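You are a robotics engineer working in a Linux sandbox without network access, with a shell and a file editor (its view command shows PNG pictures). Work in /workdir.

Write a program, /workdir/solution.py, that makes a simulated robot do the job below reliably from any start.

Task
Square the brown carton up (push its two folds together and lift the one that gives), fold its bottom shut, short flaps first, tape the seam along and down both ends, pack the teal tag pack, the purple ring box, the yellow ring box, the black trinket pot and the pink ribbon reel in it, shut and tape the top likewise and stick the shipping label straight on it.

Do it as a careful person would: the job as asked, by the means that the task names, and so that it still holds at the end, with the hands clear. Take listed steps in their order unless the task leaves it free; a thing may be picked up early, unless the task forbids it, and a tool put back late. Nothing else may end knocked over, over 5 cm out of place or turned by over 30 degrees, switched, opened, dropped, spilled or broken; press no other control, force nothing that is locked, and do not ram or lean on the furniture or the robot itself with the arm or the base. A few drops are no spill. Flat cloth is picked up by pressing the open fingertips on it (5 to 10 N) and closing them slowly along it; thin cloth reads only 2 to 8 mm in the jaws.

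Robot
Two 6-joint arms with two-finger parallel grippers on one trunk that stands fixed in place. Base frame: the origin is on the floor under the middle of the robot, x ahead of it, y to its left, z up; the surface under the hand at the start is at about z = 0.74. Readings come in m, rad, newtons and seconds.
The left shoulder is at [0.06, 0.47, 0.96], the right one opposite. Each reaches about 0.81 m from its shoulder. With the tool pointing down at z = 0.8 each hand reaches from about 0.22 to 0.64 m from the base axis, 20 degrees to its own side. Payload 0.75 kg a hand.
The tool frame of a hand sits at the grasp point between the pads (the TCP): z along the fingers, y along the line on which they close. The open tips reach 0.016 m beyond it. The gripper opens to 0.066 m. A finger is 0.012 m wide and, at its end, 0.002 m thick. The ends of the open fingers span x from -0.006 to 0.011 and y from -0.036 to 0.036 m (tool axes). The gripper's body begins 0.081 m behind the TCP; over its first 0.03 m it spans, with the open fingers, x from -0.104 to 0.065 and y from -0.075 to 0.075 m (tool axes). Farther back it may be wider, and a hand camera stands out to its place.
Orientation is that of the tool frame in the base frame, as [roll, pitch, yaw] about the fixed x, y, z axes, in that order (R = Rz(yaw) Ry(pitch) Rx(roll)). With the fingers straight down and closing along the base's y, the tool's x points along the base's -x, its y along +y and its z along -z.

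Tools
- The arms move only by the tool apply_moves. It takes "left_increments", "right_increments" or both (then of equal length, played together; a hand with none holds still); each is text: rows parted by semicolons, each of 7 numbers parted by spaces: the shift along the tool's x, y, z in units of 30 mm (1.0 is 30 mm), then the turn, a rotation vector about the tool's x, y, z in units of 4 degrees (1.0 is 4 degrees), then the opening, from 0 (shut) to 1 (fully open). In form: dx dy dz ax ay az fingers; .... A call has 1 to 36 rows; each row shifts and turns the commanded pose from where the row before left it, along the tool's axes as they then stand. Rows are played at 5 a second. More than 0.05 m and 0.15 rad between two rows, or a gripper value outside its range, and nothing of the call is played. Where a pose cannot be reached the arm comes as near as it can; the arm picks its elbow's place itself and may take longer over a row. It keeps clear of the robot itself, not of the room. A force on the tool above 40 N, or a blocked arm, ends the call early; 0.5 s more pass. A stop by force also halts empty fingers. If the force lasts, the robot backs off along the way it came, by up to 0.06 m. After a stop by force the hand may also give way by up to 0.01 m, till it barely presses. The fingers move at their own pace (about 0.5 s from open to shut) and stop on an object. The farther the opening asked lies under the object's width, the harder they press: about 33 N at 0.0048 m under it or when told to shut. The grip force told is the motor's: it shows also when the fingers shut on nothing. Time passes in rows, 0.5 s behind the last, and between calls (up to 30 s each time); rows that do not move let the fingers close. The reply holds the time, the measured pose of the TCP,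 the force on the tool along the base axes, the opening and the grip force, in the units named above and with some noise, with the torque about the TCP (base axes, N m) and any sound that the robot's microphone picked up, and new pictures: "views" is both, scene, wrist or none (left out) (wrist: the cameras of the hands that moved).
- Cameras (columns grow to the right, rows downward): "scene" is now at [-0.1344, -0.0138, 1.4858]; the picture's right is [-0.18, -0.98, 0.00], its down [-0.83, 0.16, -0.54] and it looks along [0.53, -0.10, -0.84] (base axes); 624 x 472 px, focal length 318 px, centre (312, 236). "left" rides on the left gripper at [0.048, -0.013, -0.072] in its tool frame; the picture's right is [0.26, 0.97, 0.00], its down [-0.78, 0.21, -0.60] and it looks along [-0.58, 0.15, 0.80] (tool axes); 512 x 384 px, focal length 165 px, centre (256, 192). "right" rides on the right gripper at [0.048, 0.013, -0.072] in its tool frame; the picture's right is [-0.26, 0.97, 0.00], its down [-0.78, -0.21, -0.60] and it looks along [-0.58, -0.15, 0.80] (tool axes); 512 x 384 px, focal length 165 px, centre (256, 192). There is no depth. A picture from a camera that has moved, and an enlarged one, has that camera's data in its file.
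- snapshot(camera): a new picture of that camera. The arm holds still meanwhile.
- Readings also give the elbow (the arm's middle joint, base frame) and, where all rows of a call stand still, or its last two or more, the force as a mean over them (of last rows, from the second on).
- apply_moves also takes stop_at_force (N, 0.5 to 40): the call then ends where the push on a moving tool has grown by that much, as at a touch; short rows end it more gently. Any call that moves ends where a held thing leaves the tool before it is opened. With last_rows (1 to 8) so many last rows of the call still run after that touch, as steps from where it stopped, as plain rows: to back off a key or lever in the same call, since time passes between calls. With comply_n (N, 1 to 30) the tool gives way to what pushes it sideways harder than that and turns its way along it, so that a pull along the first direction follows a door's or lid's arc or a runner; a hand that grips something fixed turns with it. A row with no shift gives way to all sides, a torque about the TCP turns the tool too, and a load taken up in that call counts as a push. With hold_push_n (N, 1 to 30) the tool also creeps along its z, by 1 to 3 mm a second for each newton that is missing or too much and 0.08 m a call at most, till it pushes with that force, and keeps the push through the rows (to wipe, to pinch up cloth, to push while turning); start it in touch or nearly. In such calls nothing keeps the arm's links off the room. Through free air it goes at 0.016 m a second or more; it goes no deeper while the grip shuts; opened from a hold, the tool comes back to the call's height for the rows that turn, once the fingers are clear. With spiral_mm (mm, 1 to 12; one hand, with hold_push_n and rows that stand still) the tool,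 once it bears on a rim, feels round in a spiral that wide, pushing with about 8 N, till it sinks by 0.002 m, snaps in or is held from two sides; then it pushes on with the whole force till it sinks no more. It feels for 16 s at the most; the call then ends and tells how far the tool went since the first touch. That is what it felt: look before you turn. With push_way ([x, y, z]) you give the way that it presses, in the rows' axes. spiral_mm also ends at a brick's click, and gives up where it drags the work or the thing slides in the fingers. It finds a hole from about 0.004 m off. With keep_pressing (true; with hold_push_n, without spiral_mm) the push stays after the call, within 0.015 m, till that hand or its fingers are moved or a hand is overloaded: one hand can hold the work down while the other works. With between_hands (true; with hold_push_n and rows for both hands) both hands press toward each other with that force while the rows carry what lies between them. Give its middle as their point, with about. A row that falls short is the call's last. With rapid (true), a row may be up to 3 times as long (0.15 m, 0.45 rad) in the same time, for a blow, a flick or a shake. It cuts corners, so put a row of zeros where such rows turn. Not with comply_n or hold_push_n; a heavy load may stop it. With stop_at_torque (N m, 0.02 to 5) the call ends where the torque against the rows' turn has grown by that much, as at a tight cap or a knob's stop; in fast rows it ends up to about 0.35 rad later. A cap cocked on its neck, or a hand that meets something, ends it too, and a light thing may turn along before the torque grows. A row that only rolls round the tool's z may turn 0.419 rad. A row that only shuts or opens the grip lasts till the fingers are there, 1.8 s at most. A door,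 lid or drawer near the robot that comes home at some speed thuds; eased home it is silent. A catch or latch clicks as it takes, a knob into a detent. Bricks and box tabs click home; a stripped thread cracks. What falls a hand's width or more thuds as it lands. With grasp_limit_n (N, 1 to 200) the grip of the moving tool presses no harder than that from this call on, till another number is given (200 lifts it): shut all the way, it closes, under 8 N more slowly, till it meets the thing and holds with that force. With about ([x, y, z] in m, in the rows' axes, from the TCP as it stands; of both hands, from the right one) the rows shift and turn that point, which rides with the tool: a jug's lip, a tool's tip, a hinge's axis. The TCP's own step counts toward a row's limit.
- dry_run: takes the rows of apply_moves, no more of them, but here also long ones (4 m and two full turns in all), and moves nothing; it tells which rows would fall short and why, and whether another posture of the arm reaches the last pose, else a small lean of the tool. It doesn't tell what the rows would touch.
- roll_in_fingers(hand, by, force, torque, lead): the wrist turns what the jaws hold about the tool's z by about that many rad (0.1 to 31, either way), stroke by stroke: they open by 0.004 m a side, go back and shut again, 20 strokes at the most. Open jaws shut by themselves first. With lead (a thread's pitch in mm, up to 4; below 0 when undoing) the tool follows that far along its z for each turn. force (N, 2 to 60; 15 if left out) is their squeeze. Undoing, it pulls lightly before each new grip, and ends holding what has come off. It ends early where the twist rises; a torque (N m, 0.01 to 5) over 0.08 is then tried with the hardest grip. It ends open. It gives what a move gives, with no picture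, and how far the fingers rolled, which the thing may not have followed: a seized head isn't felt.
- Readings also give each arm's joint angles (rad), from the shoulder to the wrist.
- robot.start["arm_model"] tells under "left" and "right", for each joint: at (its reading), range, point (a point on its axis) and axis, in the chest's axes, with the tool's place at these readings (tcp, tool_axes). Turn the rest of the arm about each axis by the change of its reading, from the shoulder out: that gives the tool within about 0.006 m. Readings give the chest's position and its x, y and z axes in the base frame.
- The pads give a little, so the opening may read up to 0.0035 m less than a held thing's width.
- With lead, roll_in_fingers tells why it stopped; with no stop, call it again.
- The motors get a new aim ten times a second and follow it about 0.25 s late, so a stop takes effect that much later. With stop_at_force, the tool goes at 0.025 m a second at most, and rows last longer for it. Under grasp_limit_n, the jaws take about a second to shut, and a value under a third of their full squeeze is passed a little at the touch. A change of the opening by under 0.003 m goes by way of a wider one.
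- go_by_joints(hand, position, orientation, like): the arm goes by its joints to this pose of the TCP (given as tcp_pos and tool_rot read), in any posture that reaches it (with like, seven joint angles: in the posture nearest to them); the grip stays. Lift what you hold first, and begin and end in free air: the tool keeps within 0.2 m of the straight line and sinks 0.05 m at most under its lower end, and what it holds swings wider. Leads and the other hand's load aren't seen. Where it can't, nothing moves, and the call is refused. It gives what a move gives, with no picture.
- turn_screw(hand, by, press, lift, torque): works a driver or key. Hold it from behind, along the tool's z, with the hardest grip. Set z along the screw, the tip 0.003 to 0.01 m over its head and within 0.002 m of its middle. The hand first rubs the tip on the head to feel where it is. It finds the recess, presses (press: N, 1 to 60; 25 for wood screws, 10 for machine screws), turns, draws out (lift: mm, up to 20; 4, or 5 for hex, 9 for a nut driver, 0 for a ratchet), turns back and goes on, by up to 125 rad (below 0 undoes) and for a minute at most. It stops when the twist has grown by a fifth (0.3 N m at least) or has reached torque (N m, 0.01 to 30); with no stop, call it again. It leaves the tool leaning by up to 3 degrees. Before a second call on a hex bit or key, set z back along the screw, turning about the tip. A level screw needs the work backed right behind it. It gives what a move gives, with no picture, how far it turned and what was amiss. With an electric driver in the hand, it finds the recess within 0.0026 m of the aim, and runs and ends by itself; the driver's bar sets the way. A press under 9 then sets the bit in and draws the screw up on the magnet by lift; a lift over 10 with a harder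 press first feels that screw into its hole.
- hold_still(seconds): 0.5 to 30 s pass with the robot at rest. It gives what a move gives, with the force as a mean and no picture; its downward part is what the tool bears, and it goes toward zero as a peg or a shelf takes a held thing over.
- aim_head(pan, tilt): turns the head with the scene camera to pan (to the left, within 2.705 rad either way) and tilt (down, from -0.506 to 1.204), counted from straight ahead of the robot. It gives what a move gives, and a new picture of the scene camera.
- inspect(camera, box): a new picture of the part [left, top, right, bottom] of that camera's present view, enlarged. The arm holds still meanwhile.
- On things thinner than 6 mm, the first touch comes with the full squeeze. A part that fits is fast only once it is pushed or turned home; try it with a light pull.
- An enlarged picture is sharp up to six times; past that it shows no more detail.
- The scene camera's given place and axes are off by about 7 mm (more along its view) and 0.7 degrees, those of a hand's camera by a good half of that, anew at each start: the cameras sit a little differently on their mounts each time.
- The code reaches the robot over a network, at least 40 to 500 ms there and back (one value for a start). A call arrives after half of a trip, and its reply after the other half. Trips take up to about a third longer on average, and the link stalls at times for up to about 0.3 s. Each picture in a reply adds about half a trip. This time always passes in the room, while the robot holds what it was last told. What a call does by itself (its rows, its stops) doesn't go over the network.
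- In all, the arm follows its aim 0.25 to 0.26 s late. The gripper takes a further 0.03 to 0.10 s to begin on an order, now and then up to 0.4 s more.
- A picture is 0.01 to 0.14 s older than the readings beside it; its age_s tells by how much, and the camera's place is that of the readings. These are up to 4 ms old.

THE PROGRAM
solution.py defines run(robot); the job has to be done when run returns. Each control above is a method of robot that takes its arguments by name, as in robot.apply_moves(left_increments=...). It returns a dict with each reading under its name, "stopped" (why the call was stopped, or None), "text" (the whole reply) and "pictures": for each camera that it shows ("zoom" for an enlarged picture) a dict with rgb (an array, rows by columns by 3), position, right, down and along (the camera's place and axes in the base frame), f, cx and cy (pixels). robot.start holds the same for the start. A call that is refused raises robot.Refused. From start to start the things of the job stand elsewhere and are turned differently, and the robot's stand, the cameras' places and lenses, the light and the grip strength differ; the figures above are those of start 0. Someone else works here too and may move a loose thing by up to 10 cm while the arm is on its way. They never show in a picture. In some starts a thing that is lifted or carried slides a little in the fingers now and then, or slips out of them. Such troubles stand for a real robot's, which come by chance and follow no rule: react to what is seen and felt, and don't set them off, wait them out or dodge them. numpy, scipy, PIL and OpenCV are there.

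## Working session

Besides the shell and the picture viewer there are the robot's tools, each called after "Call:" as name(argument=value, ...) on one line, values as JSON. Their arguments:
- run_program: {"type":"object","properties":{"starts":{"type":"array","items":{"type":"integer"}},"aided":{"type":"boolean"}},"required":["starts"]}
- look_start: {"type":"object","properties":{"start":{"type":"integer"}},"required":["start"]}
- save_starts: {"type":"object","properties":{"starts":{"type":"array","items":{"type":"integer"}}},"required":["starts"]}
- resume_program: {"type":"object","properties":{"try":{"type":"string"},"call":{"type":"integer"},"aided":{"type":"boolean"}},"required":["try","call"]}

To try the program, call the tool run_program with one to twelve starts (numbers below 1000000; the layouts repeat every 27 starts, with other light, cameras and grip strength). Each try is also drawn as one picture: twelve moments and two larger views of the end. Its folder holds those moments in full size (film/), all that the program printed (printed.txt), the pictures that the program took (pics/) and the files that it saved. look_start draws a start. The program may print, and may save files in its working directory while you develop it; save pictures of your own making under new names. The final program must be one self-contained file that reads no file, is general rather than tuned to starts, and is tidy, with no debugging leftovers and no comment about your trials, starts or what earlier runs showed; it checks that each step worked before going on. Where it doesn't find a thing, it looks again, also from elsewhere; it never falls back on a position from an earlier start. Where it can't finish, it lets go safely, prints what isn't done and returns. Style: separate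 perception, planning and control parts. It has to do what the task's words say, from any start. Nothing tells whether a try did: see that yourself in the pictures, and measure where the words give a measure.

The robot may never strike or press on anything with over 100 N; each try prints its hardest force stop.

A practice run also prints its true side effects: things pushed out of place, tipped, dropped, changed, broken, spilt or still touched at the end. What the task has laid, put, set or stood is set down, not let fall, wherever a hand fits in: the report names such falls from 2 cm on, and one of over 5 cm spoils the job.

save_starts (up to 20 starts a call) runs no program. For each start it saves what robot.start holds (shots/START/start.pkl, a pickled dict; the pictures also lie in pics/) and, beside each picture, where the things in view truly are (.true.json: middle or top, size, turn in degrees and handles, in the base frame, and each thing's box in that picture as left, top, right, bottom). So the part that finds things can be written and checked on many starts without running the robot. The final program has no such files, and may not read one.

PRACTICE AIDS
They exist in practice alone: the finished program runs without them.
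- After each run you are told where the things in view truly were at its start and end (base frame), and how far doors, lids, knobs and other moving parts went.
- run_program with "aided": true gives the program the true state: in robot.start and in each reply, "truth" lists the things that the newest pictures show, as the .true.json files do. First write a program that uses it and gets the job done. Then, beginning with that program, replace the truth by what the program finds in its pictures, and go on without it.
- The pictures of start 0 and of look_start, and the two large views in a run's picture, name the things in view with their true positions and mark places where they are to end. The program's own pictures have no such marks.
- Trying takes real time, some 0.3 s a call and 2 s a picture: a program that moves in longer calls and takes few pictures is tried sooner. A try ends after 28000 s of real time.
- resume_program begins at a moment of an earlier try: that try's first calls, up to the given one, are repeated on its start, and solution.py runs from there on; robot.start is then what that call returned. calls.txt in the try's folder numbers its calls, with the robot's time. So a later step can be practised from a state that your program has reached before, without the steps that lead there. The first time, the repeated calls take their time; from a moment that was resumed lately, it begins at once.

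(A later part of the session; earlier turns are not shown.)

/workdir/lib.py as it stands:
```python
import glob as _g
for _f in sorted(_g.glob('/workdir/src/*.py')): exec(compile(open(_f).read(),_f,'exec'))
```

```bash
cd /workdir && cat src/m_plan.py && cat src/b_control.py
```

```text
# ======================================================================================
# Planning: where the hands have to be (angles in degrees)
# ======================================================================================

SIDE = {'left': 1, 'right': -1}
TIP = 0.016  # from the TCP to the finger tips
MIRROR = {'right': vec(1, 1, 1, 1, 1, 1), 'left': vec(-1, 1, 1, -1, 1, -1)}
PARKED = vec(-0.25, -0.70, 2.25, 0, 1.5, -0.25)
SURVEY = [vec(0.70, 0.30, 1.55, 0.0, 1.05, 0.15), vec(0.90, 0.35, 1.60, -0.83, 1.40, -0.05),
          vec(1.28, 0.08, 1.95, -0.80, 1.35, 0.72), vec(1.33, -0.10, 2.10, -0.90, 1.12, 2.30),
          vec(0.55, -0.22, 2.36, -0.80, 0.45, 0.90), vec(-0.07, -0.62, 2.44, 0.78, 1.10, -0.30)]


def leaning(lean, toward, roll):
    """Tool axes with the fingers leaning from straight down toward a bearing; unrolled, they close in that plane."""
    way = heading(rad(toward))
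    fingers = way * sin(lean) - Z * cos(lean)
    return tool_axes(fingers, turn(fingers, rad(roll)) @ (way * cos(lean) + Z * sin(lean)))


def tip_at(point, axes, x=0.0025, y=0.0):
    """The tool pose that puts the spot (x, y) of the finger tips at the point."""
    return Pose(point - axes @ vec(x, y, TIP), axes)


def lowest_at(point, axes, opening=SHUT):
    """The tool pose that puts the lowest edge of the finger tips at the point."""
    return Pose(point - axes @ lowest_spot(axes, opening), axes)


def lowest_spot(axes, opening=SHUT):
    corners = np.array([(x, side * (opening / 2 + 0.002), TIP) for x in (-0.006, 0.008) for side in (-1, 1)])
    heights = corners @ axes[2]
    return corners[heights < heights.min() + 0.001].mean(0)


class Places:
    """Where the work is done: clear of the board on the left, yet in reach of the left hand."""

    def __init__(self, board):
        edge = min(board.at(BOARD_HALF * (a, b, 0))[1] for a in (-1, 1) for b in (-1, 1))
        self.flat = level(0.445, min(-0.06, edge - 0.145), rad(-90))
        self.slide = vec(np.clip(edge - 0.035, -0.05, 0), min(0, edge - 0.205 - self.flat.p[1]), 0)  # gives the left hand room to lean over
        self.closing = {stance: level(x, min(-0.10, edge - 0.097), 0) for stance, x in (('upended', 0.365), ('on end', 0.375), ('upright', 0.385))}
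        self.shearing = self.closing['upended'].shifted(0.045 * X)
        self.relays = [level(x, min(-0.02, edge - 0.05), 0) for x in (0.32, 0.39)]
        self.packing = level(0.365, self.relays[0].p[1] - 0.237, 0)


# ---- The lying carton. `sheet` is its place: x toward the right fold, y toward the top flaps. ----

DRAG_SPOTS = {'left': vec(-0.06, 0, 0.0085), 'right': vec(0.11, 0, 0.012)}  # on its upper face


def drag_pose(sheet, hand, lean, up=0.0):
    return lowest_at(sheet.at(DRAG_SPOTS[hand]) + up * Z, leaning(lean, -60 * SIDE[hand], -90 * (hand == 'left')))


def drag_leans(start, goal):
    """For each hand that can drag the carton from the start to the goal, the least lean with which it can."""
    leans = {}
    for hand, options in (('left', (28, 36, 44)), ('right', (15, 25, 35))):
        for lean in reversed(options):
            if ARMS[hand].reaches([drag_pose(sheet, hand, lean, up) for sheet in (start, goal) for up in (0.12, 0)]):
                leans[hand] = lean
    return leans


def wall_pin(sheet, x, up):
    """The left hand on the upper left wall."""
    return sheet @ lowest_at(vec(x, 0.008, 0.009 + up), leaning(48, 25, -90), 0.04)


def flap_scoop(sheet, radius, angle=0, up=0.0, x=0.015):
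    """The right hand's lower finger under the upper left flap, on an arc about its crease."""
    return sheet @ tip_at(vec(x, -0.045 - radius * cos(angle), 0.006 + radius * sin(angle) + up), leaning(45, 102, 0), y=-OPEN / 2)


def flap_pin(sheet, y, up):
    """The left hand on the lower flap, under the bent one."""
    return sheet @ lowest_at(vec(-0.04, y, 0.003 + up), leaning(40, 60, -90))


def fold_scoop(sheet, radius, angle=0, up=0.0, lean=None):
    """The right hand's lower finger under the right fold, on an arc about the crease that it hinges on."""
    axes = leaning(min(55, 32 + angle / 2) if lean is None else lean, 180, 0)
    return sheet @ tip_at(vec(0.11 + radius * cos(angle), -0.04, 0.003 + radius * sin(angle) + up), axes, y=-OPEN / 2)


def left_fold_push(sheet, shear, gap=0.0, up=0.0):
    """The left hand's shut fingers against the left fold, leaning away as the wall comes up."""
    share = np.interp(shear, (30, 60), (0, 1))
    return sheet @ lowest_at(vec(-0.112 - gap, -0.015, 0.002 + up), turn(X, rad(12 - 10 * share)) @ leaning(14 + 21 * share, 0, -90))


def right_fold_push(sheet, shear, gap=0.0):
    """The right hand's fingers against the right fold, reaching a little below it."""
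    axes = leaning(max(0, 10 - shear / 6), 180, 90)
    fold = vec(0.113 + 2 * HALF_WIDTH * cos(shear) + gap, -0.015, 0.005 + 2 * HALF_WIDTH * sin(shear))
    return sheet @ Pose(fold - axes @ vec(0.0144, 0, -0.002), axes)


def tipped(carton, tilt):
    """The mouth of the lying carton when it's tilted up about its far edge."""
    return carton.mouth.turned(carton.place.R[:, 0], -rad(tilt), carton.place.at(0, 0.12, 0))


def raising(carton, place):
    """The mouth's frames on the way from lying to hanging 0.03 m over the place."""
    frames, start = [], carton.walls.p
    for share in np.linspace(0.2, 1, 5):
        mouth = tipped(carton, 15 + 75 * share).turned(Z, wrap(place.yaw - carton.walls.yaw) * math.sin(1.2 * share) / math.sin(1.2))
        middle = start + (place.p - start) * vec(share, share ** 3, 0) - 0.02 * math.sin(math.pi * share) * Y
        frames.append(mouth.shifted((middle - mouth.at(-MOUTH.p)) * (1, 1, 0) + min(0.03, 0.05 * share) * Z))
    return frames


# ---- The standing carton. `mouth` is its frame amid the upper creases. ----

def flap_grip(carton, hand, splay, lean=None):
    """The hand pinching its side's long flap, which is splayed outward; the fingers lean as much or as given."""
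    side = SIDE[hand]
    slant, along = (0, 0) if hand == 'right' else (0, -0.04) if carton.stance == 'upright' else (18, -0.02)
    flap, back = (vec(0, side * sin(angle), cos(angle)) for angle in (splay, splay if lean is None else lean))
    crease = side * (HALF_WIDTH * heading(rad(carton.shear)) + CARD / 2 * Y) + along * X
    return carton.mouth @ Pose(crease + 0.046 * flap, tool_axes(X * sin(slant) - back * cos(slant), np.cross(back, X)))


def short_flap_push(mouth, hand, angle, face, lean, out=0.0, up=0.0):
    """Shut finger tips on the near (left hand) or the far short flap; face is 1 for its outside, -1 for its inside."""
    end = -SIDE[hand]
    spot = vec(end * (0.111 + out - 0.055 * sin(angle) + face * 0.005 * cos(angle)), 0,
               up + 0.055 * cos(angle) + face * 0.005 * sin(angle))
    return mouth @ tip_at(spot, tool_axes(vec(0, end * sin(lean), -cos(lean)), -end * X), x=0.001)


def long_flap_push(mouth, hand, angle, out=0.0, up=0.0):
    """Open finger tips on the outside of the hand's long flap."""
    side = SIDE[hand]
    spot = vec(0, side * (0.0755 + out - 0.058 * sin(angle) + 0.004 * cos(angle)), up + 0.058 * cos(angle) + 0.004 * sin(angle))
    return mouth @ tip_at(spot, leaning(np.interp(angle, (55, 90), (70, 52)), -90 * side, -90), x=0.004)


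def wedge(mouth, up):
    """The right hand between the edges of the short flaps, in the half that the left flap doesn't cover."""
    return mouth @ tip_at(vec(0, -0.035, up), leaning(10, 90, 90))


def straddle(mouth, up):
    """The left hand with a finger on each long flap, near the robot's end."""
    return mouth @ lowest_at(vec(-0.075, 0, 0.005 + up), leaning(45, -45, -90), OPEN)


def top_pin(mouth, up):
    """The left hand on the left flap, beside the tape."""
    return mouth @ lowest_at(vec(0.05, 0.045, 0.004 + up), leaning(58, -90, -90), OPEN)


def clasp(middle, hand, pitch, gap=0.0, lean=60):
    """Open finger tips on a long wall, turned about the line through both hands."""
    side = SIDE[hand]
    return middle @ tip_at(side * (0.0785 + gap) * Y, leaning(lean, -90 * side, -90), x=0.008).turned(Y, rad(pitch), 0 * Z)


# ---- The tape gun ----

GUN_GRIP = Pose((-0.183, 0.033, -0.007), tool_axes(vec(cos(58), 0, -sin(58)), Y))
GUN_HELD = Pose((-0.182, 0.033, -0.005), tool_axes(vec(cos(55.3), 0, -sin(55.3)), Y))  # the grip once the gun hangs in it
GUN_WEIGHT, GUN_CENTRE = 5.0, vec(-0.125, 0.045, 0)
TAPE_TOP, TAPE_WALL = 0.0155, 0.1245  # where the roller's axis runs, from the mouth


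def gun_pose(mouth, x, z, lean):
    """The gun over the seam with its roller at (x, z), its handle leaning from upright toward the robot."""
    forward, axis = vec(sin(lean), 0, -cos(lean)), -Y
    return mouth @ Pose((x, 0, z), np.column_stack([forward, np.cross(axis, forward), axis]))


def leaning_spot(mouth, hold):
    """Where on the seam the gun can be leant back by bending the wrist straight through, with no swing of its rolls."""
    def least_bend(x):
        postures = [ARMS['right'].solve(gun_pose(mouth, x, TAPE_TOP, lean) @ hold.inv()) for lean in range(20, 56)]
        return min(1 if q is None else abs(q[4]) for q in postures)

    return min(np.arange(-0.09, 0.031, 0.005), key=least_bend)


# ---- The goods ----

# In the carton: x, y, and the tilt toward the end wall that keeps the gripper's body inside.
SLOTS = {'teal tag pack': (0.0, 0.027, 0), 'purple ring box': (-0.058, 0.038, 9), 'yellow ring box': (-0.054, -0.041, 6),
         'black trinket pot': (0.058, 0.038, 9), 'pink ribbon reel': (0.042, -0.042, 4)}
BASE_PLATE = Figure.block(vec(-0.3, -1, 0.5), vec(0.178, 1, 0.833))


def hand_outline(opening):
    """Points on the fingers, the rail and the two cameras, in the tool's frame."""
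    fingers = [(x * (0.008 + 0.021 * t), side * (opening / 2 + thick * (0.002 + 0.024 * t)), TIP - 0.068 * t)
               for t in np.linspace(0, 1, 8) for x in (-1, 0, 1) for side in (-1, 1) for thick in (0, 1)]
    blocks = (((-0.025, 0.025), (-0.076, 0.076), (-0.1, -0.075)), ((-0.12, -0.07), (-0.021, 0.021), (-0.135, -0.093)),
              ((0.04, 0.062), (-0.022, 0.022), (-0.097, -0.072)))
    lattices = [np.meshgrid(*(np.linspace(low, high, 2 + int((high - low) / 0.014)) for low, high in block)) for block in blocks]
    return np.concatenate([fingers, *(np.stack(lattice, -1).reshape(-1, 3) for lattice in lattices)])


def nip(frame, good, lean):
    """The hand on a good, leaning toward the frame's y, with the big camera on the upper side."""
    return frame @ tip_at((good.height - 0.016) * Z, leaning(abs(lean), math.copysign(90, lean), -90), x=0.001)


def over(grip, distance):
    """Where the hand comes from for a grip: from straight above, or along its fingers if they lean much."""
    return grip.backed(distance) if grip.R[2, 2] > -cos(20) else grip.shifted(distance * Z)


def best_pick(hand, good, frame, ways, obstacles):
    """The roomiest grip on the good from which the hand can go on by one of {lean: poses}: (grip, poses), or None."""
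    outline, options = hand_outline(good.opening), []
    for lean, way in ways.items():
        for angle in good.turns if ARMS[hand].reaches(way) else []:
            grip = nip(frame.turned(Z, rad(angle)), good, lean)
            poses = [over(grip, distance) for distance in (0.09, 0.06, 0.04, 0.02, 0)]
            points = np.concatenate([pose.at(outline) for pose in poses])
            room = min(obstacles.distance(points), points[:, 2].min() - TABLE + 0.005) if ARMS[hand].reaches(poses) else 0
            if room > 0.003:
                options.append((min(room, 0.014) - 0.0001 * abs(lean) - 0.002 * grip.gap(way[-1])[1], grip, way))
    return max(options, key=lambda option: option[0])[1:] if options else None


def way_into(carton, good, lean):
    """The right hand's poses from over the carton down to the good's slot in it."""
    x, y, tilt = SLOTS[good.name]
    slot = carton.place @ Pose((x, y, 0.011 + 0.025 * sin(tilt)), turn(Y, -np.sign(x) * rad(tilt)))
    rise = carton.place.R @ vec(-0.2 * np.sign(x), -0.08 * np.sign(y), 1)
    return [nip(slot, good, lean).shifted(up * rise) for up in (0.18, 0.06, 0.03, 0)]


# ======================================================================================
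# Control: absolute moves on top of the robot's incremental rows
# ======================================================================================

OPEN, SHUT = 0.066, 0.0


class Arm:
    """One arm's state: where it is meant to be and what its motors were last told."""

    PLAY = vec(0.005, 0.011, 0.0085, 0.004, 0.0035, 0.006)  # how far each joint trails, by friction
    STIFFNESS = vec(80, 250, 250, 50, 80, 30)  # N m / rad
    PUSH_STEP = 4.0  # N a row
    STRAIGHT = 0.15  # rad; bent less, the wrist's two rolls cannot be told apart

    def __init__(self, hand, reading):
        self.hand, self.model = hand, ARMS[hand]
        self.offsets = np.zeros(6)  # true joint angles less their readings
        self.lead = np.zeros(6)
        self.push = np.zeros(3)  # the force that the tool is to exert
        self.strain = np.zeros(6)  # what the joints are told beyond their place for that force
        self.opening = OPEN
        self.carry()
        self.read(reading)
        self.anchor(1.0, self.joints)

    def carry(self, weight=0.0, centre=(0, 0, 0), contact=(0, 0, 0)):
        """Tell what is held: its weight, and where it has its centre and touches the work (tool frame)."""
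        self.weight, self.centre, self.contact = weight, centre, contact

    def read(self, reading):
        self.read_joints = self.model.from_reading(reading[self.hand + '_joint angles'])
        self.width = reading[self.hand + '_gripper_width']
        self.force = np.array(reading[self.hand + '_ft_force'])  # DEV

    @property
    def joints(self):
        return self.read_joints + self.offsets

    @property
    def pose(self):
        return self.model.tool(self.joints)

    @property
    def aim(self):
        return self.model.tool(self.posture)

    @property
    def lag(self):
        """How far the tool stands from where it is meant to be."""
        return self.pose.gap(self.aim)[0]

    def nearest(self, pose):
        """The posture for the pose that the joints have the shortest way to, or None."""
        return min((q for q in self.model.postures(pose) if self.model.margin(q) > 0),
                   key=lambda q: np.abs(q - self.posture).sum(), default=None)

    def anchor(self, share, posture=None):
        """Take it that the present command stands for a posture this much nearer to the measured one."""
        posture = self.posture if posture is None else posture
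        self.posture = self.model.solve(self.model.tool(posture).toward(self.pose, share), self.joints)
        if self.posture is None:
            self.posture = self.joints
        self.command = self.model.tool(self.posture - self.offsets + self.lead + self.strain)

    def set_offsets(self, offsets):
        self.posture, self.offsets = self.posture + offsets - self.offsets, offsets

    def plan(self, poses):
        """The postures along the poses; raises where one is out of reach.

        Where the wrist comes nearly straight, the joints go evenly from the posture before to the one after.
        """
        postures, skipped = [self.posture], 0
        for k, pose in enumerate(poses):
            last = postures[-1]
            q = self.model.solve(pose, last)
            if q is not None and abs(q[4]) < self.STRAIGHT and k < len(poses) - 1:
                skipped += 1
                continue
            if q is None or self.model.margin(q) < min(0, self.model.margin(self.posture)):
                raise Trouble('the %s hand cannot reach %s' % (self.hand, pose))
            postures += [last + (q - last) * (i + 1) / (skipped + 1) for i in range(skipped + 1)]
            skipped = 0
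        return postures[1:]

    def row(self, posture, opening, push):
        """The increment that takes the arm to the posture, each joint led by its play."""
        self.lead = np.clip(self.lead + 8 * (posture - self.posture), -self.PLAY, self.PLAY)
        change = push - self.push
        self.push = self.push + change * min(1.0, self.PUSH_STEP / max(np.linalg.norm(change), 1e-9))
        self.strain = sum(self.model.torques(posture, force, point) / self.STIFFNESS
                          for force, point in ((self.push, self.contact), (self.weight * Z, self.centre)))
        step = self.command.inv() @ self.model.tool(posture - self.offsets + self.lead + self.strain)
        shift, angle = Pose().gap(step)
        step = Pose().toward(step, 1 / max(1, shift / 0.049, angle / 0.147))
        self.posture, self.command, self.opening = posture, self.command @ step, opening
        values = [*(step.p / 0.03), *(rotvec(step.R) / rad(4)), np.clip(opening / OPEN, 0, 1)]
        return ' '.join('%.4f' % v for v in values)


class Driver:
    """Plays paths of true, absolute tool poses with one or both arms. A move that is stopped raises Trouble."""

    ROW_TIME, MAX_ROWS = 0.2, 36

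    def __init__(self, robot):
        self.robot = robot
        self.arms = {hand: Arm(hand, robot.start) for hand in HANDS}
        self.left, self.right = self.arms['left'], self.arms['right']
        self.heard = ''  # the sounds of the last move
        self.reading = robot.start  # DEV

    def call(self, name, **arguments):
        try:
            reply = getattr(self.robot, name)(**arguments)
        except self.robot.Refused as refusal:
            raise Trouble('%s was refused: %s' % (name, refusal))
        if 'left_joint angles' in reply:
            self.reading = reply  # DEV
            for arm in self.arms.values():
                arm.read(reply)
        return reply

    def play(self, paths, free=(), **options):
        """Play {hand: [(posture, opening, push), ...]}, one a row.

        The hands in `free` touch nothing at the end, so their miss there corrects later commands.
        """
        easing = max((math.ceil(np.linalg.norm(self.arms[hand].push) / Arm.PUSH_STEP) for hand in free), default=0)
        paths = {hand: [(self.arms[hand].posture, self.arms[hand].opening, path[0][2])] * easing + path
                 for hand, path in paths.items()}
        count = max(max(len(path), math.ceil(np.linalg.norm(path[-1][2] - self.arms[hand].push) / Arm.PUSH_STEP))
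                    for hand, path in paths.items())
        self.heard = ''
        for first in range(0, count, self.MAX_ROWS):
            rows = range(first, min(count, first + self.MAX_ROWS))
            texts = {hand + '_increments': '; '.join(self.arms[hand].row(*path[min(k, len(path) - 1)]) for k in rows)
                     for hand, path in paths.items()}
            reply = self.call('apply_moves', views='none', **texts, **options)
            self.heard += ''.join(line for line in reply['text'].splitlines() if line.startswith('heard'))
            if reply['stopped']:
                for hand in paths:
                    self.arms[hand].lead[:] = self.arms[hand].strain[:] = self.arms[hand].push[:] = 0
                    self.arms[hand].anchor(1.0)
                raise Trouble('a move was stopped: %s' % reply['stopped'])
        for hand in free:
            arm = self.arms[hand]
            if arm.lag > 0.018: print('  MISS', hand, round(arm.lag, 3), arm.aim.p, arm.pose.p)  # DEV
            arm.anchor(0.6 if arm.lag < 0.02 else 1.0)

    def move(self, goals, speed=0.12, spin=0.55, rest=0, push=None, **options):
        """Move the hands in step along straight legs: {hand: pose or [pose or (pose, opening), ...]}."""
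        legs = {}
        for hand, points in goals.items():
            opening, legs[hand] = self.arms[hand].opening, []
            for point in points if isinstance(points, list) else [points]:
                pose, opening = point if isinstance(point, tuple) else (point, opening)
                legs[hand].append((pose, opening))
        steps = {hand: [] for hand in goals}
        last = {hand: self.arms[hand].aim for hand in goals}
        for k in range(max(len(leg) for leg in legs.values())):
            now = {hand: leg[min(k, len(leg) - 1)] for hand, leg in legs.items()}
            gaps = [last[hand].gap(pose) for hand, (pose, _) in now.items()]
            rows = max(1, *(math.ceil(max(d / speed, a / spin) / self.ROW_TIME - 1e-6) for d, a in gaps))
            for hand, (pose, opening) in now.items():
                steps[hand] += [(last[hand].toward(pose, (i + 1) / rows), opening) for i in range(rows)]
                last[hand] = pose
        paths = {}
        for hand, path in steps.items():
            poses, openings = zip(*path, *[path[-1]] * rest)
            force = (push or {}).get(hand, np.zeros(3))
            paths[hand] = [(q, opening, force) for q, opening in zip(self.arms[hand].plan(poses), openings)]
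        self.play(paths, **options)

    def go(self, goals, **options):
        """Like move, for paths that end in free air."""
        self.move(goals, free=tuple(goals), **options)

    def grip(self, hand, width, **options):
        arm = self.arms[hand]
        self.play({hand: [(arm.posture, width, arm.push)]}, **options)
        return arm.width

    def glide(self, goals, speed=0.17, spin=0.55, opening=None):
        """Go through free air along straight lines in joint space: {hand: pose, posture or a list of them}."""
        paths = {}
        for hand, points in goals.items():
            arm = self.arms[hand]
            q, paths[hand] = arm.posture, []
            width = arm.opening if opening is None else opening[hand] if isinstance(opening, dict) else opening
            points = points if isinstance(points, list) else [points]
            for goal in arm.model.chain(points) if isinstance(points[0], Pose) else points:
                if goal is None or arm.model.margin(goal) < min(0, arm.model.margin(arm.posture)):
                    raise Trouble('the %s hand cannot reach %s' % (hand, points[-1]))
                for stop in arm.model.stops(q, goal):
                    fine = [arm.model.tool(q + (stop - q) * s) for s in np.linspace(0, 1, 21)]
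                    seconds = 20 * max(max(d / speed, a / spin) for d, a in map(Pose.gap, fine, fine[1:]))
                    rows = max(1, math.ceil(max(seconds, np.abs(stop - q).max() / (2 * spin)) / self.ROW_TIME))
                    paths[hand] += [(q + (stop - q) * (i + 1) / rows, width, np.zeros(3)) for i in range(rows)]
                    q = stop
        self.play(paths, free=tuple(goals))
```

```bash
cd /workdir && sed -n 288,455p src/p_job.py
```

```text
        path = [mouth @ held for mouth in raising(carton, self.places.shearing)]
        d.move({'right': path}, speed=0.1, rest=3)
        self.show('hanging', ['right'])  # DEV
        d.move({'right': path[-1].shifted(-0.028 * Z)}, speed=0.05)
        self.carton = Carton('upended', 0, 0, 0, carton.shear + 4, far=carton.far).at(self.places.shearing)
        d.move({'right': path[-1].shifted(-0.007 * Z)}, speed=0.05)

    def pinch(self, hands=HANDS):
        """Take hold of the standing carton's long flaps."""
        d, carton = self.driver, self.carton
        rests = both(lambda hand: -getattr(carton, hand))

        def way(hand, lean):
            grip = flap_grip(carton, hand, rests[hand] + 4, lean)
            out = carton.mouth.R @ vec(0, SIDE[hand] * sin(rests[hand]), cos(rests[hand]))
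            return [grip.shifted(0.06 * out + 0.04 * Z + 0.04 * SIDE[hand] * Y), grip.shifted(0.055 * out), grip.shifted(0.04 * out), grip]

        def least_lean(hand):
            leans = max(28, rests[hand] + 3) + vec(0, 8, 16, 24)
            return next((lean for lean in leans if ARMS[hand].reaches(way(hand, lean))), leans[-1])

        leans = both(least_lean)
        ways = both(lambda hand: way(hand, leans[hand]), hands)
        d.glide({hand: poses[:2] for hand, poses in ways.items()}, opening=0.05)
        self.confirm_carton()
        d.go({hand: poses[2] for hand, poses in ways.items()})
        d.go({hand: poses[3] for hand, poses in ways.items()}, speed=0.06)

        def closing(hand):
            splays = np.interp((0.4, 0.68, 0.92, 1), (0, 1), (rests[hand], leans[hand] - 3))
            if hand not in hands:
                return [flap_grip(carton, hand, splay) for splay in splays]
            return [(flap_grip(carton, hand, splay, leans[hand]), opening) for splay, opening in zip(splays, (0.03, 0.015, 0.006, SHUT))]

        d.move(both(closing), rest=2)
        self.check_pinch(HANDS)
        self.carton = carton.but(left=3 - leans['left'], right=3 - leans['right'])

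    def check_pinch(self, hands):
        print('  pinch', [round(self.driver.arms[hand].width * 1000, 1) for hand in hands])  # DEV
        if not all(0.0008 < self.driver.arms[hand].width < 0.008 for hand in hands):
            raise Trouble('a flap is not in the fingers')

    def shape(self, *stages, up=0.004, **options):
        """With both long flaps pinched, take the carton through the given stages, a little off the table."""
        self.driver.move(both(lambda hand: [flap_grip(stage, hand, -getattr(stage, hand)).shifted(up * Z) for stage in stages]), **options)
        self.carton = stages[-1]

    def shear(self):
        """Shear the pinched carton well past square, as it springs back, and bring it to the closing place."""
        carton = self.carton.but(left=-25, right=-25).at(self.places.shearing)
        peak = 152 if carton.shear < 90 else 70
        self.shape(*(carton.but(shear=shear) for shear in np.linspace(carton.shear, peak, 8)), speed=0.05, rest=12)
        self.shape(*(carton.but(shear=shear) for shear in np.linspace(peak, 90, 5)), speed=0.05)
        self.splay(self.closing)

    def splay(self, place, left=72, right=102):
        """Bend the pinched long flaps outward, so that they stay out of the way, and leave the carton at the place."""
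        start, up = self.carton, 0.09 if self.carton.stance == 'upright' else 0.004
        self.shape(start, up=up, speed=0.08)
        self.shape(start.at(self.closing), up=up, speed=0.06)
        self.shape(*(self.carton.but(left=start.left - share * (left + start.left), right=start.right - share * (right + start.right))
                     for share in np.linspace(0.2, 1, 5)), up=up, rest=12)
        eased = self.carton.but(left=-0.53 * left - 2, right=-0.53 * right - 4)
        self.shape(eased.but(left=(eased.left - left) / 2, right=(eased.right - right) / 2), eased, up=up)
        self.set_down(place, min(up, 0.03))

    def set_down(self, place, up):
        """Carry the pinched carton to the place and let go."""
        d, carton = self.driver, self.carton.at(place)
        self.shape(carton, up=up, speed=0.1)
        self.shape(carton, up=0.001, speed=0.06)
        d.move(both(lambda hand: (d.arms[hand].aim, 0.04)), rest=2)
        d.go(both(lambda hand: d.arms[hand].aim.backed(0.06)))

    # ---- Shutting and taping ----

    def seal(self):
        carton = self.see_carton()
        if self.taped and min(carton.left, carton.right) > 80:
            self.taped = False
            shares = tape_cover(self.eyes.zoom(carton.walls.p, 0.13), carton.mouth)
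            print('  cover', shares)  # DEV
            if min(shares) > 0.9:
                return True
            print('The tape has gaps; taping again.')
        if max(carton.left, carton.right) < 20:
            if carton.left > -15 or carton.right > -35:
                self.pinch()
                self.splay(self.closing)
                return False
            if not carton.is_at(self.closing, 0.025, 8):
                self.pinch()
                self.set_down(self.closing, 0.006)
                return False
            if min(carton.near, carton.far) < 52:
                self.crease_short_flaps()
                return False
        self.fold()
        self.take_gun()
        self.tape()
        self.put_gun_back()
        return False

    def crease_short_flaps(self):
        """Fold the short flaps far in, so that they stay half shut."""
        d, mouth = self.driver, self.carton.mouth
        starts = {'left': min(0, self.carton.near), 'right': min(0, self.carton.far)}

        def push(hand, angle, out=0.0, up=0.0):
            return short_flap_push(mouth, hand, angle, 1, np.interp(angle, (0, 60, 135), (32, 23, 15)), out, up)

        d.glide(both(lambda hand: [push(hand, starts[hand], 0.028, 0.05).shifted(back * (Z + SIDE[hand] * Y)) for back in (0.05, 0)]), opening=SHUT)
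        self.confirm_carton()
        d.go(both(lambda hand: push(hand, starts[hand], 0.028)))
        d.move(both(lambda hand: [push(hand, angle) for angle in (starts[hand], 0, 20, 40, 60, 80, 100, 115, 127)]), speed=0.08, rest=15)
        d.move(both(lambda hand: [push(hand, angle) for angle in (105, 85, 65, 45)]), speed=0.08)
        d.go(both(lambda hand: push(hand, 20, up=0.055)))
        self.carton = self.carton.but(near=62, far=62)
        self.clear_off()

    def fold(self):
        """Shut the short flaps, then the long ones, and leave the left hand holding them down."""
        d, carton, mouth = self.driver, self.carton, self.carton.mouth
        starts = both(lambda hand: min(55, getattr(carton, hand) - 12))
        outside = both(lambda hand: [long_flap_push(mouth, hand, starts[hand], 0.04, 0.09), long_flap_push(mouth, hand, starts[hand], 0.03)])

        def close(hand, force):
            d.move({hand: [long_flap_push(mouth, hand, angle) for angle in np.linspace(starts[hand], 82, 8)]}, speed=0.06)
            d.move({hand: long_flap_push(mouth, hand, 90)}, speed=0.06, push={hand: -force * Z})
            self.show('closed', [hand])  # DEV
            if d.arms[hand].lag > 0.015:
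                raise Trouble('the %s flap does not go down' % hand)

        if carton.left < 35:
            d.glide({'left': outside['left'], 'right': [wedge(mouth, 0.11), wedge(mouth, 0.06)]}, opening=OPEN)
            self.confirm_carton()
            d.go({'left': outside['left'][1], 'right': wedge(mouth, 0.035)})
            d.move({'right': (wedge(mouth, -0.003), 0.06)}, speed=0.04)
            for up, opening in ((-0.005, 0.06), (-0.016, 0.053), (-0.028, 0.047)):
                d.move({'right': (wedge(mouth, up), opening)}, speed=0.03, rest=1, push={'right': -8 * Z})
            self.show('wedged', ['right'])  # DEV
            close('left', 14)
            d.grip('right', 0.02)
            d.go({'right': wedge(mouth, 0.1)})
        else:
            d.glide({'left': outside['left']}, opening=OPEN)
            self.confirm_carton()
            close('left', 14)
        self.carton = carton.but(left=90, near=95, far=95)
        d.glide({'right': outside['right']}, opening=OPEN)
        d.go({'right': outside['right'][1]})
        close('right', 12)
        self.carton = self.carton.but(right=90)
        d.go({'left': [long_flap_push(mouth, 'left', 70), long_flap_push(mouth, 'left', 45), long_flap_push(mouth, 'left', 35, up=0.035),
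                       long_flap_push(mouth, 'left', 35, up=0.035).shifted(-0.07 * X)]})
        d.glide({'left': d.left.nearest(straddle(mouth, 0.07))})
        d.move({'left': straddle(mouth, 0)}, speed=0.06)
        d.move({'left': straddle(mouth, 0)}, push={'left': -22 * Z})
        d.go({'right': long_flap_push(mouth, 'right', 90, 0.05, 0.06)})
        self.park(['right'])
        self.show('straddled', ['left'])  # DEV
        picture = self.eyes.zoom(mouth.p, 0.2)
        self.carton = carton_now(picture, self.carton.but(shear=90))
        self.told(self.carton, 0)  # DEV
        if d.left.lag > 0.012 or find_carton(picture, [self.carton], 0.005, 0.02)[0].right < 75:
            raise Trouble('the long flaps do not stay shut')
```

```bash
cd /workdir && cat src/e_things.py src/z_dev.py
```

```text
# ======================================================================================
# Perception: the things of the job
# ======================================================================================

CARD, FLAP = 0.0034, 0.075
HALF_LENGTH, HALF_WIDTH = 0.11, 0.075
HALF_HEIGHTS = (0.0455, 0.042)  # of the long and the short walls
MOUTH = Pose((0, 0, 0.0445))  # amid the upper creases, from amid the walls


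def tube_figure(shear, upper, lower, out):
    """The carton about the middle of its walls: left, near, right and far wall, each with two flaps."""
    slant = HALF_WIDTH * heading(rad(shear))
    corners = [slant + HALF_LENGTH * X, slant - HALF_LENGTH * X, -slant - HALF_LENGTH * X, -slant + HALF_LENGTH * X]
    figure = Figure()
    for k, corner in enumerate(corners):
        side, half = corners[(k + 1) % 4] - corner, HALF_HEIGHTS[k % 2]
        along = unit(side)
        outward = vec(along[1], -along[0], 0)
        figure += Figure.panel(corner + out * outward + half * Z, -2 * half * Z, side, sides=3)
        for up, angle in ((Z, upper[k]), (-Z, lower)):
            way, face = up * cos(angle) - outward * sin(angle), outward * cos(angle) + up * sin(angle)
            figure += Figure.panel(corner + 0.003 * along + half * up + out * face, side - 0.006 * along, FLAP * way, sides=3)
    return figure


class Carton:
    """The carton as it is seen or expected.

    It is lying (on its front wall, whose middle is at x, y; the yaw points to the right fold), upended (standing on
    its top flaps), on end or upright; the yaw is then that of the seam. The shear is the angle between its walls,
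    and the upper flaps count from straight, inward positive, both in degrees. Lying, the far flap is the upper left one.
    """

    HEIGHTS = {'upended': 0.1205, 'on end': 0.1135, 'upright': 0.049}  # of the walls' middle
    FIELDS = ('x', 'y', 'yaw', 'shear', 'left', 'near', 'right', 'far')

    def __init__(self, stance, x, y, yaw, shear=90, left=0, near=0, right=0, far=0):
        self.stance, self.x, self.y, self.yaw, self.shear = stance, x, y, yaw, shear
        self.left, self.near, self.right, self.far = left, near, right, far

    def but(self, **changes):
        return Carton(**{**vars(self), **changes})

    def at(self, place):
        return self.but(x=place.p[0], y=place.p[1], yaw=place.yaw)

    @property
    def values(self):
        return [getattr(self, field) for field in self.FIELDS]

    @property
    def place(self):
        return level(self.x, self.y, self.yaw)

    @property
    def walls(self):
        """The frame amid the walls, with x along the seam and z toward the flaps that are being worked on."""
        if self.stance == 'lying':
            middle = (HALF_WIDTH * cos(self.shear), 0, CARD + HALF_WIDTH * sin(self.shear))
            return self.place @ Pose(middle, np.column_stack([-X, -Z, -Y]))
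        return self.place @ Pose(self.HEIGHTS[self.stance] * Z, turn(Y, rad(90 if self.stance == 'on end' else 0)))

    @property
    def mouth(self):
        return self.walls @ MOUTH

    @property
    def figure(self):
        return tube_figure(self.shear, self.values[4:], 90 if self.stance == 'upright' else 0,
                           CARD if self.stance == 'lying' else CARD / 2).placed(self.walls)

    def is_at(self, place, distance, degrees):
        shift, angle = self.place.gap(place)
        return shift < distance and angle < rad(degrees)


def robot_pixels(picture):
    """Where the picture is dark and grey, as the arms are."""
    rgb = cv2.GaussianBlur(picture.rgb.astype(np.float32), (0, 0), 1.0)
    grey = ((rgb[..., 0] < 1.2 * rgb[..., 2] + 4) & (rgb.max(2) < 110)).astype(np.uint8)
    return cv2.dilate(cv2.morphologyEx(grey, cv2.MORPH_OPEN, np.ones((7, 7))), np.ones((7, 7))) > 0


def carton_match(edges, guess, doubts):
    return Match(edges, lambda values: Carton(guess.stance, *values).figure, guess.values, (0.1, 0.1, 0.4, *doubts))


def flap_lift(edges, carton):
    """The angle of the lying carton's upper left flap: the first edge that is met from its crease on."""
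    for angle in range(-45, 0):
        ends = edges.picture.pixels(carton.but(far=angle).figure.lines[-5])
        if edges.read(edges.sharp, *np.linspace(*ends, 40).T, ends[1] - ends[0]).mean() > 0.45:
            return angle
    return 0


def find_carton(picture, guesses, reach, swing):
    """The carton that fits the picture best, within reach of one of the guesses, and the quality of that fit."""
    edges, results = Edges(picture, robot_pixels(picture)), []
    for guess in guesses:
        if guess.stance == 'lying':
            doubts, scanned = (15, 0.1, 0.1, 0.1, 5), {3: np.arange(0, 60, 3.0)}
        elif guess.stance == 'on end':
            doubts, scanned = (2, 0.1, 0.1, 0.1, 0.1), {}
        else:
            doubts, scanned = (20, 25, 25, 25, 25), {index: np.arange(-75, 96, 5.0) for index in (4, 5, 6, 7)}
            if guess.stance == 'upended':
                scanned = {3: np.arange(18, 120, 4.0), **scanned}
        match = carton_match(edges, guess, doubts)
        match.solve(match.places(reach, swing, 3), scanned)
        found = Carton(guess.stance, *match.values)
        results.append((match.score, found.but(far=flap_lift(edges, found)) if guess.stance == 'lying' else found, match.quality))
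        note(match)  # DEV
    return max(results, key=lambda result: result[0])[1:]


def carton_now(picture, carton):
    """The carton where the picture shows it, if it was moved as a whole; else where it was."""
    match = carton_match(Edges(picture, robot_pixels(picture)), carton, [1] * 5)
    score = match.solve().score
    near = match.values
    match.solve(match.places(0.12, rad(30), 2))
    note(match, 'stay %.0f' % score)  # DEV
    return Carton(carton.stance, *(match.values if match.score > 1.2 * score + 5 else near))


def tape_cover(picture, mouth):
    """The shares of the seam and of the near wall's upper part that are under tape."""
    top = grid(mouth @ Pose((0, 0, CARD)), (-0.104, 0.105), (-0.06, 0.061), 0.002)
    wall = grid(mouth @ Pose((-HALF_LENGTH - CARD / 2, 0, 0), turn(Y, rad(90))), (0.01, 0.037), (-0.06, 0.061), 0.002)
    aside, shares = np.abs(np.arange(-30, 31)) * 0.002, []
    for points in (top, wall):
        rgb = cv2.blur(picture.sample(points).astype(np.float32), (3, 1)) + 5
        blue = np.log(rgb[..., 2] / rgb[..., 0])
        taped = blue < np.median(blue[aside > 0.042]) - 0.12
        shares.append(np.mean(taped[(aside > 0.003) & (aside < 0.011)].mean(0) > 0.7))
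        print('  tape', (blue[aside < 0.011].mean(0) - np.median(blue[aside > 0.042]))[::8].round(2), 'across', np.flatnonzero(taped.mean(1) > 0.5)[[0, -1]] * 2 - 60 if (taped.mean(1) > 0.5).any() else None)  # DEV
    return shares


COLOURS = {'teal': (37, 172, 162), 'purple': (168, 129, 222), 'yellow': (230, 197, 60), 'red': (196, 48, 57),
           'white': (235, 228, 224), 'grey': (153, 138, 122)}


def likeness(rgb, colour):
    """How much (0 to 1) white-balanced pixels have the named colour, in light or in some shade."""
    ratios = np.log(rgb + 20) - np.log(np.array(COLOURS[colour]) + 20)
    light = ratios.mean(-1)
    cast = np.linalg.norm(ratios - light[..., None], axis=-1)
    plain = colour in ('white', 'grey')
    return np.exp(-(cast / (0.12 if plain else 0.3)) ** 2 - (light / (0.3 if plain else 0.7)) ** 2).astype(np.float32)


def band_mean(values, inner, outer):
    """The mean over a ring about each cell."""
    distance = np.hypot(*np.mgrid[-int(outer):int(outer) + 1, -int(outer):int(outer) + 1])
    band = ((distance >= inner) & (distance <= outer)).astype(np.float32)
    return cv2.filter2D(values, -1, band / band.sum())


def fit_rigid(edges, figure, guess, reach, swing):
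    """The frame near the guess in which a figure that stands level fits best, and the quality of that fit."""
    match = Match(edges, lambda values: figure.placed(level(*values, guess.p[2])),
                  (*guess.p[:2], guess.yaw), (reach + 0.01, reach + 0.01, swing + 0.001))
    match.solve(match.places(reach, swing, 2))
    note(match, quiet=True)  # DEV
    return level(*match.values, guess.p[2]), match.quality


class Thing:
    """A rigid thing that stands level, known by its figure and by a patch of colour on its top, over its frame's origin."""

    def __init__(self, name, figure, height, radius, middle, rim, slack, swing):
        self.name, self.figure, self.height = name, figure, height
        self.radius, self.middle, self.rim = radius, middle, rim
        self.slack, self.swing = slack, swing  # how far the thing may be from the patch, and turned from the base axes

    def patches(self, picture, centre, reach):
        """Places with the one colour in the middle, the other at the rim and none of it beyond: (strength, point)."""
        step = 0.003
        points = grid(Pose(centre), (-reach, reach), (-reach, reach), step)
        rgb = picture.sample(points) * picture.gains
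        inside, around = likeness(rgb, self.middle) * picture.shows(points), likeness(rgb, self.rim)
        size = self.radius / step
        score = (band_mean(inside, 0, 0.65 * size) * band_mean(around, 0.8 * size, 1.1 * size)
                 * (1 - band_mean(around, 2 * size, 2.4 * size)) ** 3)
        peaks = np.argwhere((score == ndimage.maximum_filter(score, 9)) & (score > max(0.02, 0.3 * score.max())))
        return sorted(((score[i, j], points[i, j]) for i, j in peaks), key=lambda patch: -patch[0])[:3]

    def find(self, picture, centre, reach, floor=lambda point: TABLE):
        """The thing's frame within reach of the centre, on the height that `floor` gives, and the fit's quality."""
        edges, results = Edges(picture), [(0, None, 0.0)]
        for strength, point in self.patches(picture, vec(*centre[:2], floor(centre) + self.height), reach + 0.04):
            frame, quality = fit_rigid(edges, self.figure, level(*point[:2], 0, floor(point)), self.slack, self.swing)
            results.append((quality * strength ** 0.3, frame, quality))
            note_thing(self, frame, quality, strength)  # DEV
        return max(results, key=lambda result: result[0])[1:]


class Good(Thing):
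    """A thing to be packed. Its frame is under its middle, with x across its width."""

    def __init__(self, name, length, width, height, is_round, middle, rim):
        top = Figure.ring(height * Z, width / 2) if is_round else Figure.oblong(width, length, height)
        if middle != rim:
            top += Figure.oblong(width - 0.008, length - 0.008, height)
        super().__init__(name, top, height, width / 2, middle, rim, 0.012, 0 if is_round else math.pi / 2)
        self.width, self.opening = width, min(OPEN, width + 0.014)
        self.body = Figure.block(vec(-width / 2, -length / 2, 0), vec(width / 2, length / 2, height))
        self.turns = np.arange(0, 360, 15 if is_round else 90 if length == width else 180)  # that leave it the same


GOODS = [Good('teal tag pack', 0.075, 0.045, 0.024, False, 'teal', 'teal'),
         Good('purple ring box', 0.051, 0.051, 0.04, False, 'grey', 'purple'),
         Good('yellow ring box', 0.051, 0.051, 0.04, False, 'grey', 'yellow'),
         Good('black trinket pot', 0.049, 0.049, 0.046, True, 'red', 'red'),
         Good('pink ribbon reel', 0.052, 0.052, 0.026, True, 'white', 'white')]
BOARD_HALF, BOARD_HEIGHT = vec(0.1, 0.125, 0), 0.008
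BOARD = Figure.oblong(*2 * BOARD_HALF[:2], BOARD_HEIGHT)

LABEL_LENGTH, LABEL_WIDTH, FEEDER_HEIGHT = 0.114, 0.076, 0.075
LABEL = Thing('shipping label', Figure.oblong(LABEL_LENGTH, LABEL_WIDTH, FEEDER_HEIGHT), FEEDER_HEIGHT,
              0.036, 'white', 'white', 0.04, rad(50))
FEEDER = Figure.block(vec(-0.045, -0.06, 0), vec(0.075, 0.06, FEEDER_HEIGHT))

# The tape gun's frame has its origin amid the roller, x from the handle to the roll, z along the roller.
HUB = vec(-0.106, 0.059, 0)
GUN_FIGURE = (Figure.drum(HUB, 0.054, 0.024) + Figure.ring(HUB + 0.024 * Z, 0.037) + Figure.drum(0 * Z, 0.0118, 0.0245)
              + Figure.block(vec(-0.2945, 0.0225, -0.016), vec(-0.172, 0.0435, 0.016))
              + Figure(panels=[(vec(-0.195, 0.02, -0.027), 0.195 * X, 0.055 * Y)]))
GUN_LYING = Pose(0.029 * Z - HUB)  # the gun's frame, from the table under its hub
GUN = Thing('tape gun', GUN_FIGURE.placed(GUN_LYING), 0.053, 0.034, 'red', 'red', 0.015, rad(50))


def gun_in_hand(picture, tool, hold):
    """The gun's frame in the tool's, starting from a guess at it, and the quality of the fit."""
    def slipped(values):
        return Pose(R=hold.R) @ nudge(values) @ Pose(-hold.inv().p)

    match = Match(Edges(picture, robot_pixels(picture)), lambda values: GUN_FIGURE.placed(tool @ slipped(values)),
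                  np.zeros(6), (0.006, 0.002, 0.003, 0.02, 0.05, 0.02))
    match.solve(scanned={0: np.linspace(-0.021, 0.021, 29), 4: np.linspace(-0.2, 0.2, 33)})
    note(match)  # DEV
    return slipped(match.values), match.quality


# ---- development helpers (not part of the final program) ----
import pickle, base64, time
np.set_printoptions(precision=4, suppress=True, linewidth=200)
TRUTH = {}; LAST = {}; DEV = dict(n=0, step=0, k=0, pics=True)
def T(name): return TRUTH.get(name)
def angs():
    return ' '.join('%s=%d' % (''.join(w[0] for w in t['name'].split()[2:]), round(t['now'])) for t in TRUTH.values() if 'now' in t and (abs(t['now']) >= 2 or 'wall' in t['name']))
class Counting:
    def __init__(self, robot):
        self._r = robot; self.start = robot.start; self.Refused = robot.Refused
        self.note(robot.start)
    def note(self, r):
        if r.get('truth') is not None:
            TRUTH.clear(); TRUTH.update({t['name']: t for t in r['truth']}); LAST.update(TRUTH)
    def __getattr__(self, name):
        f = getattr(self._r, name)
        def g(**k):
            DEV['n'] += 1
            r = f(**k); self.note(r)
            for l in r.get('text', '').split('\n'):
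                if l.startswith('heard') and l.replace('rip', '').strip('heard:, '): print('  #%d %s' % (DEV['n'], l))
            return r
        return g
def plain(x):
    if isinstance(x, Picture): return ('OBJ', 'Picture', plain({**vars(x), 'rgb': np.zeros(x.rgb.shape[:2] + (0,))}))
    if isinstance(x, (Pose, Carton, Places, Calibration)): return ('OBJ', type(x).__name__, plain(vars(x)))
    if isinstance(x, dict): return {k: plain(v) for k, v in x.items()}
    if isinstance(x, (list, tuple)): return type(x)(plain(v) for v in x)
    return x
def unplain(x):
    if isinstance(x, tuple) and len(x) == 3 and isinstance(x[0], str) and x[0] == 'OBJ':
        o = object.__new__(globals()[x[1]]); vars(o).update(unplain(x[2])); return o
    if isinstance(x, tuple) and len(x) == 3 and isinstance(x[0], str) and x[0] == 'Pose': return Pose(x[1], x[2])
    if isinstance(x, dict): return {k: unplain(v) for k, v in x.items()}
    if isinstance(x, (list, tuple)): return type(x)(unplain(v) for v in x)
    return x
def part(o, *skip): return {k: v for k, v in vars(o).items() if k not in skip}
class Halt(Exception): pass
LIMIT = dict(troubles=99, seen=0)
def mark(self, tag=''):
    d = self.driver
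    if not tag and LIMIT['seen'] >= LIMIT['troubles']: raise Halt()
    st = dict(dev=DEV, job=part(self, 'driver', 'eyes'), eyes=part(self.eyes, 'driver'), arms={h: part(a, 'model') for h, a in d.arms.items()},
              reading={k: v for k, v in d.reading.items() if k != 'pictures'})
    pickle.dump(plain(st), open('ck_%04d%s.pkl' % (DEV['n'], tag), 'wb'))
    print('== step %d call %d t %.0f %s' % (DEV['step'], DEV['n'], d.reading['time'], tag))
def restore(job, st):
    st = unplain(st); DEV.update(st['dev'])
    for k, v in st['job'].items(): setattr(job, k, v)
    vars(job.eyes).update(st['eyes']); job.driver.reading = st['reading']
    for h, a in st['arms'].items(): vars(job.driver.arms[h]).update(a)
    return st
def begin(robot):
    c = Counting(robot)
    if RESUME is None: return Job(c)
    st = pickle.loads(base64.b64decode(RESUME)); c.start = st['reading']; c.note(st['reading'])
    job = Job(c); restore(job, st); return job
def carry_on(job, last=99, troubles=2):
    LIMIT['troubles'] = troubles if not os.path.exists('/workdir/lib.py') or os.getcwd() != '/workdir' else 99
    try: carry_on_(job, last)
    except Halt: print('NOT DONE: halted in step', DEV['step']); job.mark('end')
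def carry_on_(job, last):
    steps = job.steps()
    while DEV['step'] < min(last + 1, len(steps)):
        name, step, rounds = steps[DEV['step']]
        if not job.persist(step, rounds): print('NOT DONE', name); break
        DEV['step'] += 1
    else: print('ALL DONE')
    job.mark('end')
    if DEV['step'] == len(steps): job.withdraw()
def show(self, tag, hands=HANDS):
    d = self.driver
    print('  [%s]' % tag, ' | '.join('%s e%s F%s w%.1f' % (h[0], ((d.arms[h].pose.p - d.arms[h].aim.p) * 1000).round(0), d.arms[h].force.round(0), d.arms[h].width * 1000) for h in hands), angs())
def told(self, c, q):
    err = ''
    for n, k in (('brown carton', 0), ('brown carton back wall', 1)):
        if T(n):
            s = 1 - 2 * k; p = c.walls.at(s * HALF_WIDTH * heading(rad(c.shear)) + s * CARD / 2 * Y)
            err = 'err %s' % ((p - T(n)['centre']) * 1000).round(0); break
    print('  SEE %s %.3f %.3f %.0f sh%.0f fl %s q%.2f |' % (c.stance, c.x, c.y, deg(c.yaw), c.shear, np.round(c.values[4:]).astype(int), q), err, angs())
def told_gun(self, hold, q):
    P = self.driver.right.pose; g = truegun(P @ hold)
    print('  hold q%.2f moved %s' % (q, (self.hold.local(hold.p) * 1000).round(0)), g and 'true-fit %s' % ((P @ hold).local(g.p) * 1000).round(0)); self.hold, old = hold, self.hold; self.mark('gun'); self.hold = old
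def told_roll(self, x, z, lean, press):
    d, M = self.driver, self.carton.mouth; G = d.right.pose @ self.hold; g = truegun(G)
    print('   roll %4d %3d %2d %s e%s' % (x * 1000, z * 1000, lean, np.round(press, 1).tolist(), ((M.local(G.p) - (x, 0, z)) * 1000).round().astype(int)), g and ((M.local(g.p) - (x, 0, z)) * 1000).round().astype(int), round(d.right.width * 1000, 1), d.heard[7:], 'F', d.right.force.round(1), 'M', d.reading['right_moment'], g and 'lean %.0f' % deg(math.atan2(*(M.R.T @ g.R[:, 0])[[0, 2]] * (1, -1))))
Job.mark, Job.show, Job.told, Job.told_gun, Job.told_roll = mark, show, told, told_gun, told_roll
def note(m, text='', quiet=False):
    if DEV['pics']:
        DEV['k'] += 1; cv2.imwrite('v%04d_%d.jpg' % (DEV['n'], DEV['k']), overlay(m, text=text)[..., ::-1])
        if not quiet: keep(m.picture, 'p%04d' % DEV['n'])
def note_thing(t, F, q, s):
    o = T(t.name) or T('red ' + t.name); c = F.at(GUN_LYING.at(-0.142, 0.051, 0)) if t is GUN else F.p
    print('  %s %s %.0f q%.2f c%.2f' % (t.name.split()[0], F.p.round(3), deg(F.yaw), q, s), 'err %s' % ((c - o['centre'])[:2] * 1000).round() if o else '')
def keep(pic, name):
    pickle.dump((cv2.imencode('.png', pic.rgb)[1], pic.pose.p, pic.pose.R, pic.f, pic.centre, pic.gains), open('%s.pic' % name, 'wb')); return pic
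def loadpic(path):
    rgb, p, R, *rest = pickle.load(open(path, 'rb')); return Picture(rgb if rgb.ndim == 3 else cv2.imdecode(rgb, 1), Pose(p, R), *rest)
def truegun(guess):
    """true gun frame (origin roller centre) from truth"""
    t = T('red tape gun')
    if t is None: return None
    c = np.array(t['centre']); h = np.array(t['handles'][0])
    def res(w):
        R = Rotation.from_rotvec(w).as_matrix() @ guess.R
        return [*((R @ vec(-0.093, -0.018, 0) - (h - c)) / 0.0005), (deg(math.acos(np.clip(R[2, 2], -1, 1))) - t['tilt']) / 0.3,
                deg(wrap(bearing(R[:, 0]) - rad(t['yaw']))) * math.hypot(R[0, 0], R[1, 0]) / 0.3, *(w * 2)]
    s = optimize.least_squares(res, np.zeros(3) + 1e-3)
    R = Rotation.from_rotvec(s.x).as_matrix() @ guess.R
    return Pose(c - R @ vec(-0.142, 0.051, 0), R)
def chk(hand, poses, q=None):
    A = ARMS[hand]; out = []
    for P in poses:
        q = A.solve(P, q)
        out.append(None if q is None else (np.degrees(q).round(0), round(A.margin(q), 2)))
    return out
def overlay(m, name=None, text=''):
    im = m.picture.rgb.copy()
    un = ~m.edges.known[0]; im[un] = im[un] * vec(.7, .7, 1)
    pts, tg, w = m.view(m.values); px = m.picture.pixels(pts)
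    for p, k in zip(px, w):
        if k > 0 and abs(p).max() < 5000: cv2.circle(im, (int(p[0]), int(p[1])), 1, (0, 255, 0), -1)
    cv2.putText(im, '%.2f %.0f %s' % (m.quality, m.score, text), (5, im.shape[0] - 8), 0, 0.7, (255, 255, 255), 2)
    if name: cv2.imwrite(name, im[..., ::-1])
    return im
import builtins, os
def print(*a, **k):
    text = ' '.join(map(str, a)).replace('np.float64', '')
    if text.startswith(('Trying again', 'The tape has gaps')): LIMIT['seen'] += 1
    if os.path.exists('/workdir/lib.py') and os.getcwd() == '/workdir': return builtins.print(text)
    with open('log.txt', 'a') as f: f.write(text + '\n')
    if text.startswith(('NOT DONE', 'ALL DONE', 'Not done')): builtins.print(text)

def trace(*names, rows=4):
    """log the truth every few rows of the contact moves in these Job methods"""
    def wrap_method(name):
        f = getattr(Job, name)
        def g(self, *a, **k):
            d = self.driver; play, call = d.play, d.call
            def play2(paths, free=(), **o):
                if free: return play(paths, free, **o)
                def call2(n, **kk):
                    r = call(n, **kk); c = T('brown carton') or T('brown carton back wall') or {}
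                    self.show('%s #%d' % (name[:6], DEV['n']), list(paths)); print('       ', c.get('centre'), c.get('yaw'), c.get('tilt')); return r
                d.MAX_ROWS, d.call = rows, call2
                try: return play(paths, free, **o)
                finally: del d.MAX_ROWS, d.call
            d.play = play2
            try: return f(self, *a, **k)
            finally: del d.play
        setattr(Job, name, g)
    for name in names: wrap_method(name)
```

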